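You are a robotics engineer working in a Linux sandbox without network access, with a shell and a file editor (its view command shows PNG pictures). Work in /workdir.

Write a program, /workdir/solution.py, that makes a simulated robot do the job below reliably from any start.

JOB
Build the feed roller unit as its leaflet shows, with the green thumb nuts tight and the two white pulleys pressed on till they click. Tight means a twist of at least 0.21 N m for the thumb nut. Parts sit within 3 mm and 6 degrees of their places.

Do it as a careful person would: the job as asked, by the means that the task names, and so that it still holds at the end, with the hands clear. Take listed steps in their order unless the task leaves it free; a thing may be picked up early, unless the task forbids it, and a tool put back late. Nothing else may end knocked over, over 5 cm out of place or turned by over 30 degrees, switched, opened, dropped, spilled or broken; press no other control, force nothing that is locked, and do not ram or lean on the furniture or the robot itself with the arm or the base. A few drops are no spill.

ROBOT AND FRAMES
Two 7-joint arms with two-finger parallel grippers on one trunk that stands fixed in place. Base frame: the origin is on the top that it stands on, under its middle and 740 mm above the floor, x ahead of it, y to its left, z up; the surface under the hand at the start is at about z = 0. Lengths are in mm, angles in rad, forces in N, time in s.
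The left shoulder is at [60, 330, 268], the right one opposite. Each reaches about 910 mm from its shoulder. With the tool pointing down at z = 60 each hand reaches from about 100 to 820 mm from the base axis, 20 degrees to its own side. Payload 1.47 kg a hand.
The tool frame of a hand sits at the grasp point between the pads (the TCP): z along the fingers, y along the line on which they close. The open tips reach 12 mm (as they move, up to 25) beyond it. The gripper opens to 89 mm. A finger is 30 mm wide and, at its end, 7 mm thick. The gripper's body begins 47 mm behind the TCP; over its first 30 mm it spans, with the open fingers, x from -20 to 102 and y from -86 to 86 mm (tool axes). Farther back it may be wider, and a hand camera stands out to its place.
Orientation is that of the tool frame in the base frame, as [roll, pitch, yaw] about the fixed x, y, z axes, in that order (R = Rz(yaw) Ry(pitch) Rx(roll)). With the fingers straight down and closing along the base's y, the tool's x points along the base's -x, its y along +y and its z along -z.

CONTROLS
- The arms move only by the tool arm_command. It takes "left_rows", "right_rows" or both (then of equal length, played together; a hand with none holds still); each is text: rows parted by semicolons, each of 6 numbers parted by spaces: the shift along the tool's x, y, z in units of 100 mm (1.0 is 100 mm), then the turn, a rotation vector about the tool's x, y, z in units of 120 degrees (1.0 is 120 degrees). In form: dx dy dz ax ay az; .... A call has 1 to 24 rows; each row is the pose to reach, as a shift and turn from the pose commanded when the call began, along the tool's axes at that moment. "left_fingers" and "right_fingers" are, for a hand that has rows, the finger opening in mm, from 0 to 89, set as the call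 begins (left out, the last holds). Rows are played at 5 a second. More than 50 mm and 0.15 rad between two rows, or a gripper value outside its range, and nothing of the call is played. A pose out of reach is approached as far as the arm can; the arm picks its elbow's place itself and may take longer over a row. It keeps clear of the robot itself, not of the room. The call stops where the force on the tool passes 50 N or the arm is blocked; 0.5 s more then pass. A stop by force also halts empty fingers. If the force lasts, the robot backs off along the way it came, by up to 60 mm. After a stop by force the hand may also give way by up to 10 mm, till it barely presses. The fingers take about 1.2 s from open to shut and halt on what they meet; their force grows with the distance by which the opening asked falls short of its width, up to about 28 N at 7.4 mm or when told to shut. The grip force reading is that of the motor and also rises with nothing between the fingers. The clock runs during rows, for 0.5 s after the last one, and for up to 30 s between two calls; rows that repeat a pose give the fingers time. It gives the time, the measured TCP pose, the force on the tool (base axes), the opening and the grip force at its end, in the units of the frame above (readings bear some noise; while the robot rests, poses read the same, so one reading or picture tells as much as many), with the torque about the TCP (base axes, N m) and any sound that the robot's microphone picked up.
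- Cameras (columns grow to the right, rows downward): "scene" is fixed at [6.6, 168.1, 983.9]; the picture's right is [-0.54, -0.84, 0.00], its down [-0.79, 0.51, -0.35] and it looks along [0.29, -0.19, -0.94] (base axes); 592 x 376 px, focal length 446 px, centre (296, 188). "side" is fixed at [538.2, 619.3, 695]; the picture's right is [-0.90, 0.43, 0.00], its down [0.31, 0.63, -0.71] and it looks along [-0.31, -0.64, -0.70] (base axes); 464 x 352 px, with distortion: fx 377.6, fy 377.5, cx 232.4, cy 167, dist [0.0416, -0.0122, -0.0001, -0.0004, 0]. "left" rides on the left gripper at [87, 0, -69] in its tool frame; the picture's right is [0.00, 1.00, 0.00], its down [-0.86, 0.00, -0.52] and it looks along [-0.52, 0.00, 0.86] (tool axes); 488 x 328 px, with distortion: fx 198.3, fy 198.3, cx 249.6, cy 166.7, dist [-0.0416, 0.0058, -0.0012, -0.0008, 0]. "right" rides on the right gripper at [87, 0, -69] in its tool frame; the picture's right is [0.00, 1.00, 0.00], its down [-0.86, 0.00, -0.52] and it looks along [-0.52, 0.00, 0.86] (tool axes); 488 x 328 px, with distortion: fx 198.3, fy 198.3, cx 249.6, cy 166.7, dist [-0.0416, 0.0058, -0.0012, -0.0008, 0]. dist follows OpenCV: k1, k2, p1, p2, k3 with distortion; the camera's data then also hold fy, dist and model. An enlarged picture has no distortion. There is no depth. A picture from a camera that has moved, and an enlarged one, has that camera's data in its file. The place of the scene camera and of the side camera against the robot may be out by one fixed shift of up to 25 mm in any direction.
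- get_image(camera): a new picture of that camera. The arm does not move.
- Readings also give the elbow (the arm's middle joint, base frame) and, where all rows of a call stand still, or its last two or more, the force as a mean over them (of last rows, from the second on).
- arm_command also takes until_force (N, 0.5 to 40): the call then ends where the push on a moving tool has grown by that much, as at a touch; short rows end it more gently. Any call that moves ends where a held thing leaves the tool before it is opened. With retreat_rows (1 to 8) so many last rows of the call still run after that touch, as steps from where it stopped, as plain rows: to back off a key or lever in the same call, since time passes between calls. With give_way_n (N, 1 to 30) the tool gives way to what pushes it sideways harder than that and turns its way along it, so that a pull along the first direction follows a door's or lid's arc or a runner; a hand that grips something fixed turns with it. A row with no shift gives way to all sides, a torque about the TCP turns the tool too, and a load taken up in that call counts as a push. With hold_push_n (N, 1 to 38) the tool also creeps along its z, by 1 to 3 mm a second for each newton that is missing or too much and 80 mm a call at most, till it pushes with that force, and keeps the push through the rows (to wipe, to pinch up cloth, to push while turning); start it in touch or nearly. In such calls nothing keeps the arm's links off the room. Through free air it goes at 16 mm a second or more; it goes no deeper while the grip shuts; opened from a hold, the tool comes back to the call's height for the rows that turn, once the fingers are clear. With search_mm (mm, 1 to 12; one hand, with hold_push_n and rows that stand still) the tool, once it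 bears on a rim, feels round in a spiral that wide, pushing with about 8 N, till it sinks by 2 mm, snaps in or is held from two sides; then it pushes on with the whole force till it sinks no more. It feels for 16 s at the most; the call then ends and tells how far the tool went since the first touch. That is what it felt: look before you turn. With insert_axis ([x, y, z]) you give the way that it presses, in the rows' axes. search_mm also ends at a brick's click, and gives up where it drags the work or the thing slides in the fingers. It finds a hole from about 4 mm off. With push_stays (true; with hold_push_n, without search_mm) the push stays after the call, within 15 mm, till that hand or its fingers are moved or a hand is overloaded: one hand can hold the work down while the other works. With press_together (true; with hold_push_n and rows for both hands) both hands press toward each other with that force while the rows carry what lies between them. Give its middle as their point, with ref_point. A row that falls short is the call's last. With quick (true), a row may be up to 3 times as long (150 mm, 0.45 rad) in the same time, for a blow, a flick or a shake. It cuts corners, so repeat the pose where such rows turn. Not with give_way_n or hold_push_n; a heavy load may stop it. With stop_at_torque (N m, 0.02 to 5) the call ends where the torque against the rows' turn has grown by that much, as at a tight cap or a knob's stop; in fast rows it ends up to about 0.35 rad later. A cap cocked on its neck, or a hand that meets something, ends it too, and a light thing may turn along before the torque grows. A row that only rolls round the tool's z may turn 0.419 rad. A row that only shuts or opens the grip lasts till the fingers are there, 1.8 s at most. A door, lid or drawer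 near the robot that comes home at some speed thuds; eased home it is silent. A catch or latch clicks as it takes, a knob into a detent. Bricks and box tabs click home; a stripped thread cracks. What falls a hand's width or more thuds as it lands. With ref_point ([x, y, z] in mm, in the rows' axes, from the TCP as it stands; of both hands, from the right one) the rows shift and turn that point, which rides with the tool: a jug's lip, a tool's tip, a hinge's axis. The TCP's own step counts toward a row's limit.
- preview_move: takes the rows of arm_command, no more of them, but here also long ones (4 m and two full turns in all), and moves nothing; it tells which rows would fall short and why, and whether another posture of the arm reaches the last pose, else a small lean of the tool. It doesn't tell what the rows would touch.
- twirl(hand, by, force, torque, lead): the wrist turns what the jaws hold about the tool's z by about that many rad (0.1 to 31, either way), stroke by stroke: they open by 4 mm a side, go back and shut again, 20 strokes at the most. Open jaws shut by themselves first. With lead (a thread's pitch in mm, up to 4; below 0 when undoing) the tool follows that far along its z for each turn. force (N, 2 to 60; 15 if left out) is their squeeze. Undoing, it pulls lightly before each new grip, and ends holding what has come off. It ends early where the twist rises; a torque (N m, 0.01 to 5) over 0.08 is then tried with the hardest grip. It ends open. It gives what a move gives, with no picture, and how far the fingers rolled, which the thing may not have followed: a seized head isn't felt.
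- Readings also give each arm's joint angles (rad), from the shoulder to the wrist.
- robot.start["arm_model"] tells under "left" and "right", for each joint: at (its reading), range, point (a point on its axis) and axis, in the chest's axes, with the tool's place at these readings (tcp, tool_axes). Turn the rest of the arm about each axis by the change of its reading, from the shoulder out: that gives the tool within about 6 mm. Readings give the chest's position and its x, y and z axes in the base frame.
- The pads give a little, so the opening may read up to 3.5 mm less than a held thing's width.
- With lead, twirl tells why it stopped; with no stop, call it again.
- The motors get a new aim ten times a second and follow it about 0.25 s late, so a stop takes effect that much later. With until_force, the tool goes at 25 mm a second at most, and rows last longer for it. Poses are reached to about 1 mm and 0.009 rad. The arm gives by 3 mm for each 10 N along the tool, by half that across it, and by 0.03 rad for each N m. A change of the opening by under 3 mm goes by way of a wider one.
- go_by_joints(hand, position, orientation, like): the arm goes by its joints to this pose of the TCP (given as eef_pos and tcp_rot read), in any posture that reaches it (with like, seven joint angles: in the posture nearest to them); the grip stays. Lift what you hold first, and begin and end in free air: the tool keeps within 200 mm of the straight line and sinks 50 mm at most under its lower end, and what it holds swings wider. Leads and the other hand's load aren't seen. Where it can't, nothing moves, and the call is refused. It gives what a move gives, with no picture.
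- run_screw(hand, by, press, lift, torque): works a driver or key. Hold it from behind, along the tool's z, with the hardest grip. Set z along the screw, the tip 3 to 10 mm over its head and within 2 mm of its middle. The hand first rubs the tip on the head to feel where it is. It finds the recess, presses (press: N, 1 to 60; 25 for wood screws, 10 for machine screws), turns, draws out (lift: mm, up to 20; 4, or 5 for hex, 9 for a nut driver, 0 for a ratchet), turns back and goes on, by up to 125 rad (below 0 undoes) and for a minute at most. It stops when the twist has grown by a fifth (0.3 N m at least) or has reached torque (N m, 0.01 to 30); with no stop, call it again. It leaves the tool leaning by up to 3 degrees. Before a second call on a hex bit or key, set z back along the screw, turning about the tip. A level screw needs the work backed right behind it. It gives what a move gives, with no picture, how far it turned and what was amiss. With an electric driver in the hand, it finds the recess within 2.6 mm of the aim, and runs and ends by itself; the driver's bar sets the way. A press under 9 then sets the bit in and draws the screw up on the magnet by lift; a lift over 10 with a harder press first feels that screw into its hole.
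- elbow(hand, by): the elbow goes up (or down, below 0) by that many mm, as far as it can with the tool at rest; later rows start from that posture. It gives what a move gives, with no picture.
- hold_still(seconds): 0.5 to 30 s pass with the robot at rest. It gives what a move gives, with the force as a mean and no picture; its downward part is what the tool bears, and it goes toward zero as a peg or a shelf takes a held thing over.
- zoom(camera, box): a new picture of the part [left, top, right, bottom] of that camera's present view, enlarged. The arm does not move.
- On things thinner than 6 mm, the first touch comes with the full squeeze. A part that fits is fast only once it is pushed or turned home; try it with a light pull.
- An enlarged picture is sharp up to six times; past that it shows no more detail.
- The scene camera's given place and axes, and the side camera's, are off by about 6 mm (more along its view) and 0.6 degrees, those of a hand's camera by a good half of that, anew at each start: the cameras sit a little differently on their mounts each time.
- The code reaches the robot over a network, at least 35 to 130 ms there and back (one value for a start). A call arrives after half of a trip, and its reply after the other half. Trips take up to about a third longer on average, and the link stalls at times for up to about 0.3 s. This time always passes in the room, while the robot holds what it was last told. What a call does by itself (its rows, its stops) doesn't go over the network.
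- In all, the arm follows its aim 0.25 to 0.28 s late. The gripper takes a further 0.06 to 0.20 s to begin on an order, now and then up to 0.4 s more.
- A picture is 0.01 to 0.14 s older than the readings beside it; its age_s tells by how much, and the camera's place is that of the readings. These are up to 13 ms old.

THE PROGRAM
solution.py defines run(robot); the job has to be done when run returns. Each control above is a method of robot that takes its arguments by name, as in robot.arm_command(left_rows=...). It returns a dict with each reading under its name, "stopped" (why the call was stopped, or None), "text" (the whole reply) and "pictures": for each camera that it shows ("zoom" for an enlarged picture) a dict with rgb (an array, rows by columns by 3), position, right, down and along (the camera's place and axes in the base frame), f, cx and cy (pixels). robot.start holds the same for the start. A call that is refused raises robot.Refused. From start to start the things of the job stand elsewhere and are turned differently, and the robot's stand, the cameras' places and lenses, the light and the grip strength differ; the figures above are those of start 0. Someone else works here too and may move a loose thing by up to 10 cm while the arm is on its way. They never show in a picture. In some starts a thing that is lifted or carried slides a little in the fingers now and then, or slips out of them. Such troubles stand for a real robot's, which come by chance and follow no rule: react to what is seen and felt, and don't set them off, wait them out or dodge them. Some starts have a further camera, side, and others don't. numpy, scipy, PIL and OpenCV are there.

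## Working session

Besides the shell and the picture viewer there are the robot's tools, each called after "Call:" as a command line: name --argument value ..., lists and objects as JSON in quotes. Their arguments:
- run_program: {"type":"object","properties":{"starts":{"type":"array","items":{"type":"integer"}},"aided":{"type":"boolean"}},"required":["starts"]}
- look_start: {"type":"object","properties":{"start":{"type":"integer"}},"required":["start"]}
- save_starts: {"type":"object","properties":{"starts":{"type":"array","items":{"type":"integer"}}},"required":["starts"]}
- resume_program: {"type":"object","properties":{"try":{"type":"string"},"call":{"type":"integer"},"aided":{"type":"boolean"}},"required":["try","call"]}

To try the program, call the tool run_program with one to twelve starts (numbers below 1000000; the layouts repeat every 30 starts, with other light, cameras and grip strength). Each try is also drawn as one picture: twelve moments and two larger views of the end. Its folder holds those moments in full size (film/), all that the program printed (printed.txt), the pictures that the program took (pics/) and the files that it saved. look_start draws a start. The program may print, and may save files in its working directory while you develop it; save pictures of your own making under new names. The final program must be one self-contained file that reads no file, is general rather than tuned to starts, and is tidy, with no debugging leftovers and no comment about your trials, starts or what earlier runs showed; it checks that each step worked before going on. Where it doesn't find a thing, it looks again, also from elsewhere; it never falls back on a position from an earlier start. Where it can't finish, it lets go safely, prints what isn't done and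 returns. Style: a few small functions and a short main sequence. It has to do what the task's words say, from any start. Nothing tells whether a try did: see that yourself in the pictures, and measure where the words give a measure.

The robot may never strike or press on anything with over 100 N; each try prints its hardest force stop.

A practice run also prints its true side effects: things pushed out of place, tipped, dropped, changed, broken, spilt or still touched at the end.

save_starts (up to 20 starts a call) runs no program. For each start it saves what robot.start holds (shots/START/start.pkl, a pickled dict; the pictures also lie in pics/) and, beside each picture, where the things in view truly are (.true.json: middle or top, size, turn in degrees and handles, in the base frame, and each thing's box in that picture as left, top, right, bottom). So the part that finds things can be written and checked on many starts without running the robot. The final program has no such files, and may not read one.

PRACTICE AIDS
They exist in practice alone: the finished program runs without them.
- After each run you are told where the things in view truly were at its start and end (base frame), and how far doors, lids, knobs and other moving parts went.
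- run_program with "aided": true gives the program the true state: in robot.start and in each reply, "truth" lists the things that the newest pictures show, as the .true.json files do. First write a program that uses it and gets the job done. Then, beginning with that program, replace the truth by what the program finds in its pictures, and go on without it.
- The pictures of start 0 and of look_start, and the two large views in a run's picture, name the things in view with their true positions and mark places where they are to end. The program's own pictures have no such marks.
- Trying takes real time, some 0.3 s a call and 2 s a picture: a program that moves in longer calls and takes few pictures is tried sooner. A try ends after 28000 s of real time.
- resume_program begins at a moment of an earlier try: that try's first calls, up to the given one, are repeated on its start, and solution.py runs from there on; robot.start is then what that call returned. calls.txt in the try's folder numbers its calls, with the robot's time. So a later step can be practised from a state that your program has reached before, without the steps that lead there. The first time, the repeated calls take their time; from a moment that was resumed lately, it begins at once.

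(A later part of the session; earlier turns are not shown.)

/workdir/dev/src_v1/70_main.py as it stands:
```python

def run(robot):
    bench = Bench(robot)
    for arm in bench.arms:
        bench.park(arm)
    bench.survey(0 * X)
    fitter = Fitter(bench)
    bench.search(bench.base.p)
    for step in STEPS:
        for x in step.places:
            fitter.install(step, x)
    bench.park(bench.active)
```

```bash
cd /workdir; ls; wc -l src/*; cat src/50_bench.py
```

```text
__pycache__
dev
mont.py
pics
rb.sh
runs
shots
solution.py
src
start0
v
xb.sh
  134 src/10_head.py
  111 src/20_parts.py
  194 src/30_vision.py
  192 src/35_find.py
  165 src/40_arm.py
   95 src/45_grasp.py
  332 src/50_bench.py
  336 src/60_work.py
   12 src/70_main.py
 1571 total

# ------------------------------------------------------------------- bench

SURVEY = [(400, 850), (130, 760), (400, 600), (60, 520), (400, 350), (190, 330), (400, 110), (110, 130)]
PARKING = [(110.0, 810.0, 400.0), (130.0, 680.0, 400.0), (350.0, 600.0, 420.0)]
KIT_REACH, SEARCH_REACH, BENCH_BACK = 385, 530, -75
TALL_THINGS = Block((300, 0), (300, 1000), 200)


def without(fits, fit):
    return [other for other in fits if other is not fit]


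def size_of(shape):
    """How much of the scene a close picture of the part should take in."""
    return 130 if shape is TOP else max(60, shape.length)


def seat_on(base, step, x):
    """Where a part belongs on a base plate with that pose."""
    return Pose(base.carry(np.array([x, 0, BASE.length / 2 + step.middle])), base.R)


def entry(step):
    """How far over its seat a part first engages."""
    return step.mouth - step.middle + step.shape.length / 2


def leeway(step):
    """How far over its seat a part may be let go and still get home."""
    return 0 if step.shape in FAST else entry(step) - 7


def on_unit(views, base, step, x):
    """The fit of a part at its seat, or anywhere over it if that is clearly better; a shaft may lean."""
    shape, foot, fits = step.shape, Pose(base.carry(X * x), base.R), []
    poses = [foot @ Pose(0 * X, spin(lean)) @ foot.inverse() @ seat_on(base, step, x)
             for lean in grid(*[spread(0.031 * (x in ON_SHAFTS), 0.015)] * 2, [0])]
    for heights, give, doubt in ((spread(1.5, 0.7), 0.5, 0), (np.arange(2.8, entry(step) + 12, 0.7), 2, 0.06)):
        for rough in scan(views, shape, poses, grid(spread(0.9, 0.8), spread(0.9, 0.8), heights))[:4]:
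            _, pose, score = refine(views, shape, rough.pose, (1, 1, give, 0.01, 0.01, 0.005))
            likeness = max(view.likeness(shape, pose) for view in views) if shape in SHADES else 1
            fits.append(Fit(shape, pose, score * (0.8 + 0.2 * likeness) - doubt))
    return best(fits)


class Bench:
    """The arms, what is known to stand around them, and safe ways of moving and looking."""

    def __init__(self, robot):
        self.arms, self.active = [Arm(robot, "left"), Arm(robot, "right")], None
        self.base, self.tiles, self.fixtures = None, [], [TALL_THINGS]
        self.loose, self.done, self.hints, self.refuted = [], [], [], []

    def fitted(self):
        return [Fit(step.shape, seat_on(self.base, step, x), 1.0) for step, x in self.done]

    def things(self, but=None):
        """All that stands on the bench, as blocks."""
        blocks = [fit.shape.block(fit.pose) for fit in without(self.loose + self.fitted() + self.hints, but)]
        if self.base is not None:
            blocks += [Block(self.base.carry(X * x), (0, 0), STUD_TOP, radius=4) for x in ON_STUDS]
            blocks.append(BASE.block(self.base))
        return self.fixtures + blocks

    def blocks(self, but=None):
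        return self.things(but) + BOUNDS + COLUMNS

    def safe_height(self, arm, target):
        """The height of the TCP at which the hand and its load clear everything on the way."""
        ends = [more_upright(pose, 0.4).p - arm.shoulder for pose in (arm.aim, target)]
        way = [arm.shoulder * LEVEL + radius * heading(azimuth) for radius, azimuth in
               np.linspace(*[(np.hypot(*end[:2]), bearing(end)) for end in ends], 12)]
        way += [arm.aim.p * LEVEL, target.p * LEVEL]
        points = np.vstack([arm.hull(60) @ more_upright(pose, lean).R.T for pose in (arm.aim, target) for lean in (0, 2)])
        points = np.vstack([points @ spin(Z * k * np.pi / 5) for k in range(10)]) + np.array(way)[:, None]
        height = 100 - points[..., 2].min()
        for beside, over in (block.offsets(points) for block in self.things()):
            height = max(height, 50 - over[beside < 45].min(initial=np.inf))
        return height

    def perches(self, arm, pose, height):
        """Poses at that height with a straight, free way to the pose: first the one right over it."""
        top, options = pose.moved(Z * max(height - pose.p[2], 0)), []
        yield top
        for reach, k in product((60, 130) if height > pose.p[2] + 10 else (), range(8)):
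            perch = top.moved(reach * heading(k * np.pi / 4))
            way = placed(arm.hull(15), [pose.moved((perch.p - pose.p) * share) for share in (1, 0.8, 0.6, 0.4, 0.2)])
            room = min(apart(perch.p, place) for place in (*SHOULDERS, 0 * X))
            near = crowding(way, self.things() + BOUNDS) + np.minimum(crowding(way, COLUMNS), 10)
            options.append((near.mean() + reach / 100 + 400 / room, perch))
        yield from (perch for _, perch in easiest(arm, options)[:5])

    def rise(self, arm, height):
        return arm.aim.p[2] > height - 5 or any(map(arm.move, self.perches(arm, arm.aim, height)))

    def travel(self, arm, target):
        """Rises, swings over and comes down to the target; tells whether the arm got there."""
        if self.active not in (None, arm):
            self.park(self.active)
        self.active = arm
        height = self.safe_height(arm, target)
        return (self.rise(arm, height) and any(map(arm.swing, self.perches(arm, target, height)))
                and (height <= target.p[2] or arm.move(target, 20)))

    def park(self, arm):
        """Takes the arm out to its own side."""
        self.rise(arm, 330)
        places = (np.array([x, y * arm.sign, z]) for x, y, z in PARKING)
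        if not any(arm.swing(Pose(place, pointing_down(1.4 * arm.sign))) for place in places):
            raise Trouble(f"the {arm.side} arm cannot get out of the way")
        self.active = None

    def ready_arms(self):
        return [arm for arm in self.arms if arm.base is not None]

    def handiest(self, place):
        """The arm that looks best at that place."""
        def cost(arm):
            away = apart(place, arm.shoulder)
            return max(300 - away, 0, 3 * (away - 520)) + away / 10 - 60 * (arm is self.active)

        return min(self.ready_arms(), key=cost)

    def clear_sights(self, arm, eye, point):
        options = arm.sights(eye, point)
        if not options:
            return []
        near = crowding(placed(arm.hull(20), [pose for _, pose in options]), self.blocks())
        return [option for option, cost in zip(options, near) if cost < 0.5]

    def observe(self, arm, point, offset, size):
        """A picture of the point from about that offset, or from the nearest place that the arm can take."""
        for k in range(6):
            eye = point + offset + Z * 15 * k
            out = (eye - arm.shoulder) * LEVEL
            eye += unit(out) * np.clip(450 - np.linalg.norm(out), -45 * k, 45 * k)
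            for _, pose in sorted(self.clear_sights(arm, eye, point), key=lambda option: option[0])[:2]:
                if self.travel(arm, pose):
                    return [arm.look(point, size)]
        return []

    def overlook(self, arm, place, offset=0.0):
        """A survey picture of the bench round that place."""
        out = (place - arm.shoulder) * LEVEL
        away = np.linalg.norm(out)
        return self.observe(arm, place, offset + Z * 500 + unit(out) * (np.clip(away, 330, 560) - away), 380)

    def calibrate(self, arm):
        """Views the base plate in as many different ways as the arm allows, and fits the camera to them."""
        middle = self.base.p
        eyes = [middle + Z * 280 + 140 * heading(k * np.pi / 4) for k in range(8)] + [middle + Z * 290]
        poses = [pose for eye in eyes for _, pose in self.clear_sights(arm, eye, middle) if arm.strain(pose) < 1.5]
        if len(poses) < 20:
            return
        traits = np.array([np.r_[pose.R[:, 0], 2 * pose.axis, 3 * unit((pose @ arm.mount).inverse().carry(middle))]
                           for pose in poses])
        novelty, chosen = np.linalg.norm(traits - traits.mean(0), axis=1), []
        for _ in range(9):
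            chosen.append(poses[novelty.argmax()])
            likeness = np.linalg.norm(traits - traits[novelty.argmax()], axis=1)
            novelty = np.minimum(novelty + 9 * (len(chosen) == 1), likeness)
        chosen.sort(key=lambda pose: arm.posture(pose)[6])
        views = [arm.look(middle, 190) for pose in chosen if self.travel(arm, pose)]
        if len(views) > 5:
            error, fit = calibrate(views, self.base)
            if fit.score > 0.45:
                arm.error, arm.base, self.base = error, fit.pose, fit.pose

    def survey_spots(self):
        return [(arm, np.array([x, y * arm.sign, 0.0])) for arm in self.arms for x, y in SURVEY]

    def survey(self, offset):
        """Maps the bench, calibrates the cameras and takes stock of the parts."""
        tiles = {}
        for arm in self.arms:
            tiles[arm] = sum((self.overlook(arm, spot, offset) for owner, spot in self.survey_spots() if owner is arm), [])
            arm.grey = bench_colour(tiles[arm])
            for view in tiles[arm]:
                view.grey = arm.grey
        views = self.tiles = sum(tiles.values(), [])
        self.base = best(plates(views, BASE)).pose
        if self.base is None:
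            raise Trouble("the base plate is not to be seen")
        boards = leaflets(views)
        self.fixtures = boards + [Block(self.base.p + 60 * X, (130, 330), 142)]
        for arm in self.arms[::-1]:
            self.calibrate(arm)
            for view in tiles[arm]:
                view.correct(arm.error)
        if not self.ready_arms():
            raise Trouble("the base plate cannot be measured")
        pads = [pad.pose for pad in plates(views, PAD, self.base.p)[:2]]
        racks = [rack.pose for rack in plates(views, RACK, self.base.p) if rack.score > 0.55]
        self.fixtures = [*boards, *map(PAD.block, pads), *map(RACK.block, racks),
                         *(Block(rack.p, (31, 31), 55, bearing(rack.R[:, 0])) for rack in racks)]
        self.follow(self.corner_hints(pads))
        hints = distinct([hint for view in views for hint in self.hints_in(view)])
        self.follow([hint for hint in hints if abs(hint.pose.p[1] - self.base.p[1]) < KIT_REACH] + self.plate_hints(views))

    def take_stock(self):
        """Surveys the bench, from other places too if need be."""
        for offset in (0 * X, 110 * Y, -110 * X):
            try:
                for arm in self.arms:
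                    self.park(arm)
                self.survey(offset)
                return self.search(None)
            except Trouble as trouble:
                print(trouble)
        raise Stuck("the bench could not be surveyed")

    def track(self, arm, views):
        """Follows the base plate, should these views show that it has shifted; gives how far."""
        for reach, turns in ((20, spread(0.2, 0.02)), (110, spread(0.8, 0.02))):
            poses = [Pose(arm.base.p, spin(Z * turn) @ arm.base.R) for turn in turns]
            rough = scan(views, BASE, poses, grid(spread(reach, 0.8), spread(reach, 0.8), [0.0]))[0].pose
            fit = refine(views, BASE, rough, (2, 2, 0, 0, 0, 0.02))
            shift = apart(fit.pose.carry(BASE.corners), arm.base.carry(BASE.corners)).max()
            if fit.score > 0.35:
                change = fit.pose @ arm.base.inverse()
                for each in self.ready_arms() if shift > 1.0 else ():
                    self.base = each.base = change @ each.base
                return shift
        return 0.0

    def inspect(self, arm, step, x, enough):
        """Measures the base plate anew; gives the part's fit on or over its seat, if it scores enough."""
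        wide, close = [], []
        for along in (0, 70, -50):
            seat = seat_on(arm.base, step, x)
            for side in (1, -1):
                offset = seat.R @ (along * np.sign(x or side), side * 110, 290 - seat.p[2] / 2)
                for view in self.observe(arm, seat.p, offset, size_of(step.shape) + 25):
                    close.append(view)
                    wide.append(arm.look(arm.base.p, 200))
            if len(close) > 1 and self.track(arm, wide) > 12:
                wide, close = [], []
            if len(close) > 1:
                fit = on_unit(close, arm.base, step, x)
                if fit.score > enough:
                    return fit
        return None

    # ------------------------------------------------------- keeping stock

    def corner_hints(self, pads):
        """The long parts stand in corners of the pads, the shafts on the side of the base plate."""
        hints = []
        for pad, x, y in product(pads, (-90, 90), (-56, 56)):
            corner = pad.carry(np.array([x, y, PAD.length / 2]))
            shape = SHAFT if abs(corner[1] - self.base.p[1]) < abs(pad.p[1] - self.base.p[1]) else PILLAR
            hints.append(Fit(shape, Pose(corner + Z * shape.length / 2, np.eye(3)), corner[0] / 1000))
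        return hints

    def missing(self):
        return KIT - Counter(fit.shape for fit in self.loose + self.fitted())

    def hints_in(self, view):
        """What a survey picture shows of the missing turned parts."""
        shapes = [shape for shape in self.missing() if shape is not TOP]
        solids = [block for block in self.blocks() if block.radius or block.slope or block.top > 30]
        hints = sightings(view, shapes, solids) + rods(view, [shape for shape in shapes if shape.long], solids)
        return [hint for hint in hints if hint.score > 0.15 and hint.pose.p[0] > BENCH_BACK
                and abs(hint.pose.p[1] - self.base.p[1]) < SEARCH_REACH]

    def plate_hints(self, views):
        return plates(views, TOP, self.base.p) if views and TOP in self.missing() else []

    def known(self, fit):
        """Whether that place has been accounted for."""
        others = self.loose + self.fitted() + [other for other in self.refuted if other.shape is fit.shape]
        return any(apart(fit.pose.p, other.pose.p) < 9 for other in others if sprawls(other) == sprawls(fit))

    def follow(self, hints):
        """Looks closely at the likeliest hints till nothing is missing or none is left."""
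        hints = sorted(hints, key=lambda hint: -hint.score)
        while True:
            hints = [hint for hint in hints if not self.known(hint)]
            self.hints = [hint for shape, count in self.missing().items()
                          for hint in [hint for hint in hints if hint.shape is shape][:count]]
            if not self.hints:
                return
            here = self.active.aim.p if self.active else self.base.p
            hint = min(self.hints, key=lambda hint: (self.handiest(hint.pose.p) is not self.active, apart(hint.pose.p, here)))
            part = self.examine(hint)
            if part and not self.known(part):
                self.loose.append(part)
                if part.shape is SHAFT and tilt_of(part.pose.axis) < 0.1:
                    self.fixtures.append(Block(part.pose.p, (0, 0), 25, radius=12))
            else:
                self.refuted.append(hint)
            hints = without(hints, hint)

    def examine(self, hint):
        """The missing part that close views show at a hint, if any."""
        place, views = hint.pose.p, []
        arm = self.handiest(place)
        out = unit((place - arm.shoulder) * LEVEL)
        shapes = [shape for shape in self.missing() if shape is not TOP and shape.long == hint.shape.long]
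        size = 170 if hint.shape is TOP else max(80, hint.shape.length * (0.9 + 0.3 * np.hypot(*hint.pose.axis[:2])))
        for way, enough in ((np.cross(Z, out), 0.62), (out, 0.5)):
            for side in (1, -1):
                views += self.observe(arm, place, Z * (265 - place[2] / 2) + 75 * side * way, size)
            if len(views) < 2:
                continue
            if hint.shape is TOP:
                part = best(identify_plate(views, TOP, hint.pose))
            else:
                part = best(fit for shape in shapes for toppled in {False, way is out}
                            for fit in identify(views, shape, hint.pose, toppled))
            if part.score > enough - 0.06 * (part.shape is not None and part.shape.long and sprawls(part)):
                return part
        return None

    def search(self, last_seen):
        """Looks for missing parts: where one was last seen, at what has changed since the survey, then from other sides."""
        self.refuted = []
        self.follow([last_seen] if last_seen else [])
        place = (last_seen.pose if last_seen else self.base).p
        spots = sorted(self.survey_spots(), key=lambda spot: apart(spot[1], place))
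        for offset, spared in ((0, 0), (110, KIT_REACH), (-110, KIT_REACH)):
            faint, views, self.refuted = [], [], []
            for arm, spot in spots:
                if self.missing() and apart(spot, self.base.p) < 700:
                    for view in self.overlook(arm, spot, offset * Y):
                        views.append(view)
                        self.follow(self.plate_hints(views))
                        view.forget(self.tiles, Block(self.base.p * Y, (700, spared), 0))
                        faint = distinct(faint + self.hints_in(view))
                        self.follow([hint for hint in faint if hint.score > 0.3])
            self.follow(faint[:12])
```

```bash
cd /workdir; cat src/60_work.py src/70_main.py
```

```text
# ---------------------------------------------------------------- handling

PROBES = np.vstack([circle(radius, 0, count)[:, :3] for radius, count in ((0, 1), (1.3, 5), (0, 1), (2.6, 8))])

# A part is stood up by stages: the tilt at which it is put down, and the pitches of the grips that get it there.
STAGES = [(0, range(0, 61, 10)), (90, range(75, 151, 15)), (180, (150, 165, 180))]


class Fitter:
    """Takes parts from the bench and fits them to the unit."""

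    def __init__(self, bench):
        self.bench, self.failed, self.origin = bench, [], None

    def doubt(self, grip):
        """How much the grips that have failed speak against this one."""
        return sum(1 + 2 * np.exp(-np.sum((tool.axis - grip.tool.axis) ** 2) / 0.06)
                   + 3 * np.exp(-np.sum(turn_between(tool.R, grip.tool.R) ** 2) / 0.25)
                   for arm, tool in self.failed if arm is grip.arm and apart(tool.p, grip.tool.p) < 40)

    def grips(self, part, pitches):
        """The ways to take the part that are still worth a try, the best first."""
        options = grips(part, self.bench.ready_arms(), self.bench.blocks(part), pitches)
        options = [grip._replace(cost=grip.cost + doubt + 0.5 * (grip.arm is not self.bench.active))
                   for grip in options for doubt in [self.doubt(grip)] if doubt < 5.5]
        return sorted(options, key=lambda grip: grip.cost)

    def direct_grip(self, part, step, x, pitches):
        """The best grip with which the part can go straight to its seat, if there is one."""
        shape, options, found = part.shape, [], {}
        rise = part.pose.axis[2]
        if (abs(rise) if shape.reversible else rise) < 0.995 and not (shape.long or shape is TOP):
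            return None
        for grip in self.grips(part, pitches):
            key = (grip.arm, *grip.held.p, grip.pitch)
            if key not in found and len(found) < 12:
                seats = alike(shape, seat_on(grip.arm.base, step, x))
                found[key] = easiest(grip.arm, deliveries(shape, grip.held, seats, self.bench.blocks(part), leeway(step)))
                options += [grip._replace(cost=grip.cost + cost) for cost, _ in found[key][:1]]
        return min(options, key=lambda grip: grip.cost, default=None)

    def free_spots(self, part):
        """Level, roomy places on the bench within easy reach, the best first."""
        spots = self.bench.base.p * Y + grid(np.arange(140.0, 480, 20), np.arange(-320.0, 321, 20), [0.0])
        level, room = np.zeros(len(spots)), np.full(len(spots), 70.0)
        for block in self.bench.blocks(part):
            beside = block.offsets(spots)[0]
            if block.top < PAD.length + 1:
                inner = block._replace(half=np.subtract(block.half, 30)).offsets(spots)[0] <= 0
                level, beside = np.where(inner, block.top, level), np.where(inner, 70, 2 * beside)
            room = np.minimum(room, beside - min(block.top + 100 * block.slope, 150) / 4)
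        reach = np.min([np.abs(apart(spots, arm.shoulder) - 400) for arm in self.bench.ready_arms()], axis=0)
        cost = (70 - room) / 10 + reach / 150 + apart(spots, self.bench.base.p) / 400
        fits = [Fit(part.shape, Pose(spot + Z * z, np.eye(3)), -c) for spot, z, c, r in zip(spots, level, cost, room) if r > 25]
        return [fit.pose.p for fit in distinct(fits, 70)]

    def neighbours(self, part, within):
        """The other small loose parts that come so near to the part, the nearest first."""
        gaps = [(part.shape.block(part.pose).offsets(other.pose.p)[0] - other.shape.width / 2, other)
                for other in without(self.bench.loose, part) if other.shape not in (TOP, SHAFT)]
        return [other for gap, other in sorted(gaps, key=lambda pair: pair[0]) if gap < within]

    def make_way(self, parts):
        """Moves one of the parts, or else one that is in their way, to where it is easy to take."""
        movable = [part for part in parts if part.shape is not TOP]
        if not any(map(self.restage, movable + [other for part in parts for other in self.neighbours(part, 40)])):
            self.bench.loose = [part for part in self.bench.loose if part.shape is not parts[0].shape]
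            self.failed = []
            raise Trouble(f"there is no way to take the {parts[0].shape.name}")

    def berths(self, part, tilt):
        """Poses at that tilt on the free spots, each with a cost that includes taking the part up again."""
        shape, berths = part.shape, []
        for rank, spot in enumerate(self.free_spots(part)[:5]):
            for azimuth in np.arange(0, 360, 20) * DEG:
                R = leaning(azimuth, tilt * DEG)
                seat = Pose(spot + Z * shape.depth(R), R)
                if azimuth == 0 or tilt == 90:
                    onward = grips(Fit(shape, seat, 1.0), self.bench.ready_arms(), self.bench.blocks(part),
                                   {tilt / 1.5, -tilt / 1.5})
                berths += [(rank / 2 + grip.cost, seat) for grip in onward[:1]]
        return berths

    def restagings(self, part, tilt, pitches):
        """Ways to put the part down at that tilt: the cost, the grip and the part's new pose."""
        kinds, options, blocks = {}, [], self.bench.blocks(part)
        for grip in self.grips(part, {sign * pitch for pitch in pitches for sign in (-1, 1)}):
            kinds.setdefault((grip.arm, *grip.held.p, grip.pitch), grip)
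        for (onward, berth), grip in product(self.berths(part, tilt) if kinds else (), list(kinds.values())[:9]):
            seat = berth @ Pose(0 * X, spin(Z * np.pi * (grip.pitch > 0)))
            if grip.arm.strain(seat @ grip.held.inverse()) < np.inf:
                ways = easiest(grip.arm, deliveries(part.shape, grip.held, [seat], blocks, 13))
                options += [(grip.cost + cost + onward, grip, seat) for cost, _ in ways]
        return options

    def restage(self, part):
        """Stands the part on a free spot, or brings it a stage nearer to that; tells whether there was a way."""
        for tilt, pitches in STAGES[1:2] if part.shape is SHAFT else STAGES:
            options = self.restagings(part, tilt, pitches)
            if options:
                _, grip, seat = min(options, key=lambda option: option[0])
                self.take(part, grip)
                if not self.set_down(grip.arm, [seat]):
                    raise Trouble(f"the {part.shape.name} cannot be put down as planned")
                self.bench.search(self.origin)
                return True
        return False

    def clasp(self, part, grip):
        """Looks at the part once more from just above, and shuts the fingers on it."""
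        arm, shape, tool = grip.arm, part.shape, grip.tool
        up = unit(Z - tool.R[2, 1] * tool.R[:, 1])
        self.failed.append((arm, tool))
        arm.signs = ""
        if not self.bench.travel(arm, tool.moved(up * (85 if shape is SHAFT else 50))):
            raise Trouble(f"the {arm.side} arm cannot get over the {shape.name}")
        arm.grip(shape.width + SPARE)
        view = arm.look(part.pose.p, size_of(shape))
        seen = scan([view], shape, [part.pose], grid(spread(4, 0.5), spread(4, 0.5), [0.0]))[0].pose
        seen = refine([view], shape, seen, (2, 2, 0, 0, 0, 0))
        self.bench.loose, self.origin = without(self.bench.loose, part), part
        if seen.score < 0.35:
            raise Trouble(f"the {shape.name} is not where it was")
        tool = tool.moved(seen.pose.p - part.pose.p)
        if arm.move(tool.moved(up * 20), 12, until_force=6):
            arm.move(tool, 5, until_force=6)
        if np.linalg.norm(arm.pose.p - tool.p) > 3.5:
            raise Trouble(f"the fingers cannot get down to the {shape.name}")
        held = Pose(arm.pose.inverse().carry(tool.carry(grip.held.p)) * (1, 0, 1), grip.held.R)
        arm.grip(0)
        if not shape.width - 4.5 < arm.width < shape.width + 2.5:
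            raise Trouble(f"the {shape.name} is not in the fingers")
        arm.load = Load(shape, held)
        self.failed.pop()

    def take(self, part, grip):
        self.clasp(part, grip)
        grip.arm.shift(Z * 25, 8)

    def in_hand(self, arm):
        """Measures where the load now sits in the fingers."""
        shape, pose = arm.load.shape, arm.pose @ arm.load.held
        fit = in_fingers(arm.look(pose.p, size_of(shape) + 10), shape, pose, arm.pose)
        if fit.score > 0.35:
            arm.load = Load(shape, arm.pose.inverse() @ fit.pose)

    def bring(self, arm, seats, over, most_drop):
        """Carries the load to so far over one of the like seats; gives the tool pose that seats it, if it got there."""
        (shape, held), place = arm.load, seats[0].p
        for _, tool in easiest(arm, deliveries(shape, held, seats, self.bench.blocks(), most_drop))[:5]:
            if self.bench.travel(arm, tool.moved(Z * (place[2] + over - (tool @ held).p[2]))):
                self.in_hand(arm)
                return Pose(place, (tool @ held).R) @ arm.load.held.inverse()
        return None

    def lower(self, arm, height):
        """Takes the tool under that height, if it can; where the load is held up, a slow press lets its chamfer centre it."""
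        before = np.inf
        while height < arm.pose.p[2] < before - 0.5:
            arm.feel(Z * (height - 3.5 - arm.pose.p[2]))
            before = arm.pose.p[2]
            if before > height:
                arm.feel(-Z * min(9, before - height + 5), step=0.45, force=13, give=1)
        return arm.pose.p[2] <= height

    def enter(self, arm, tool, mouth):
        """Lowers the load into a mouth that lies so far over the tool pose, probing all round; tells whether it is in."""
        level, depth = tool.p[2] + mouth, 3.2 if arm.load.shape is NUT else 5.5
        for place in tool.p * LEVEL + PROBES:
            if not arm.move(Pose(place + Z * (level + 7), tool.R), 20, until_force=8):
                break
            arm.feel(place - arm.pose.p * LEVEL)
            if self.lower(arm, level - depth):
                return True
            level = arm.pose.p[2]
        return False

    def slide(self, arm, goal):
        """Guides the engaged load down till the tool is at the goal; where it catches, it is eased up and centred anew."""
        for place in goal * LEVEL + PROBES[:5]:
            if self.lower(arm, goal[2] + 2.5):
                return
            arm.feel(Z * 2)
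            arm.feel(place - arm.pose.p * LEVEL, force=3)

    def tighten(self, arm, lowest):
        """Runs the nut down till the twist rises; the tool keeps level with it."""
        arm.load = None
        for _ in range(6):
            if arm.twirl(by=31, force=15, torque=0.28, lead=1.25)["stopped"] or arm.pose.p[2] < lowest - 3:
                return
            if arm.pose.p[2] > lowest + 4:
                arm.shift(Z * (lowest + 3 - arm.aim.p[2]))

    def let_go(self, arm):
        arm.load = None
        if arm.width < 60:
            arm.grip(arm.width + SPARE + 1)
        arm.shift(Z * 30, 10)

    def drive_home(self, arm, step, x):
        """Screws, presses or slides the engaged load to its seat and lets go."""
        seated = arm.pose.moved(seat_on(arm.base, step, x).p - (arm.pose @ arm.load.held).p)
        if step.shape is NUT:
            self.tighten(arm, seated.p[2])
        elif step.shape is PULLEY:
            arm.shift(Z * (seated.p[2] - 12 - arm.aim.p[2]), 2, until_force=30)
        else:
            self.slide(arm, release(step.shape, seated, self.bench.blocks(), leeway(step))[1].p)
        self.let_go(arm)

    def choose(self, step, x):
        """The part and the grip for a step; None if something had to be moved first."""
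        shape, options = step.shape, []
        for _ in range(2):
            parts = [part for part in self.bench.loose if part.shape is shape]
            if parts:
                break
            self.bench.search(None)
        parts = [part for part in self.bench.loose if part.shape is shape]
        if not parts:
            raise Stuck(f"no {shape.name} is to be found")
        for pitches in ([0], (-70, *range(-60, 61, 15), 70))[:1 + (shape.long or shape is TOP)]:
            options = options or [(grip.cost - part.pose.p[2] / 10, part, grip) for part in parts
                                  for grip in [self.direct_grip(part, step, x, pitches)] if grip]
        if not options or shape is TOP and self.neighbours(parts[0], 2):
            return self.make_way(sorted(parts, key=lambda part: -part.pose.axis[2]))
        return min(options, key=lambda option: option[0])[1:]

    def engage(self, arm, step, x):
        """Brings the load to its place and starts it there; tells whether it could."""
        over = entry(step) + UNIT_TOP + 20 - step.mouth
        for _ in range(2):
            tool = self.bring(arm, alike(step.shape, seat_on(arm.base, step, x)), over, leeway(step))
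            if tool is None:
                break
            if self.enter(arm, tool, entry(step)):
                return True
            self.bench.inspect(arm, step, x, 0.0)
        return False

    def redo(self, part, step, x):
        """Takes hold of a part that is on the unit but not home, by the nearer arm, and drives it on."""
        options = self.grips(part, [0])
        if options:
            grip = min(options, key=lambda grip: apart(grip.arm.shoulder, part.pose.p) / 50 + grip.cost)
            try:
                self.clasp(part, grip)
                self.in_hand(grip.arm)
                self.drive_home(grip.arm, step, x)
            except Trouble as trouble:
                print(trouble)
                self.let_go(grip.arm)

    def secure(self, step, x, enough):
        """Sees that the part is on the unit, and works on it till it is home and fast."""
        for _ in range(5):
            arm = self.bench.active
            part = self.bench.inspect(arm, step, x, enough)
            if not part:
                raise Trouble(f"the {step.shape.name} is not on the unit")
            if FAST.get(step.shape, "") in arm.signs and part.pose.p[2] < seat_on(arm.base, step, x).p[2] + 2.5:
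                return
            self.redo(part, step, x)
        raise Stuck(f"the {step.shape.name} does not go home")

    def fit(self, step, x):
        """One try at taking a part to its seat; tells whether it is home."""
        choice = self.choose(step, x)
        if not choice:
            return False
        part, grip = choice
        arm, enough = grip.arm, 0.5
        self.take(part, grip)
        try:
            if not self.engage(arm, step, x):
                self.failed.append((arm, grip.tool))
                raise Trouble(f"the {arm.side} arm cannot get the {step.shape.name} into its place")
            enough = 0.42
            self.drive_home(arm, step, x)
        except Slip as slip:
            print(slip)
            self.let_go(arm)
        self.secure(step, x, enough)
        return True

    def set_down(self, arm, seats):
        """Puts the load on the bench, or a standing shaft into its socket; tells whether the arm got there."""
        shape, tool = arm.load.shape, self.bring(arm, seats, 35, 13)
        if tool is None:
            return False
        if shape is SHAFT and seats[0].axis[2] > 0.99:
            self.enter(arm, tool, 15)
        self.origin = Fit(shape, tool @ arm.load.held, 1.0)
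        arm.move(release(shape, tool, self.bench.blocks(), 13)[1].moved(-2 * Z), 3, until_force=3)
        self.let_go(arm)
        return True

    def put_back(self, arm):
        """Sets the load down where it came from, else on a free spot, else right under the hand."""
        shape, pose, _ = self.origin
        spots = [spot + Z * shape.depth(pose.R) for spot in self.free_spots(self.origin)[:3]]
        if not any(self.set_down(arm, seats) for seats in [[pose]] + [alike(shape, Pose(spot, pose.R)) for spot in spots]):
            arm.shift(-Z * arm.aim.p[2], 5, until_force=3)
            self.let_go(arm)

    def free_hand(self):
        arm = self.bench.active
        if arm and arm.load:
            self.put_back(arm)
        elif arm and arm.pose.p[2] < 200:
            self.let_go(arm)

    def install(self, step, x):
        """Tries till the part is home; after any trouble it frees the hand and looks for what has gone astray."""
        astray, self.failed = False, []
        for _ in range(16):
            try:
                if astray:
                    self.free_hand()
                    self.bench.search(self.origin)
                if self.fit(step, x):
                    return self.bench.done.append((step, x))
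                astray = False
            except Trouble as trouble:
                print(trouble)
                astray = True
        raise Stuck(f"the {step.shape.name} could not be fitted")

    def withdraw(self):
        """Lets go of any load on the bench and takes the hands clear."""
        with suppress(Trouble):
            self.free_hand()
        with suppress(Trouble):
            self.bench.park(self.bench.active or self.bench.arms[0])


def run(robot):
    bench = Bench(robot)
    fitter = Fitter(bench)
    try:
        bench.take_stock()
        for step, x in ORDER:
            fitter.install(step, x)
    except Stuck as reason:
        print(f"Given up: {reason}. Not fitted:", ", ".join(step.shape.name for step, _ in ORDER[len(bench.done):]))
    fitter.withdraw()
```

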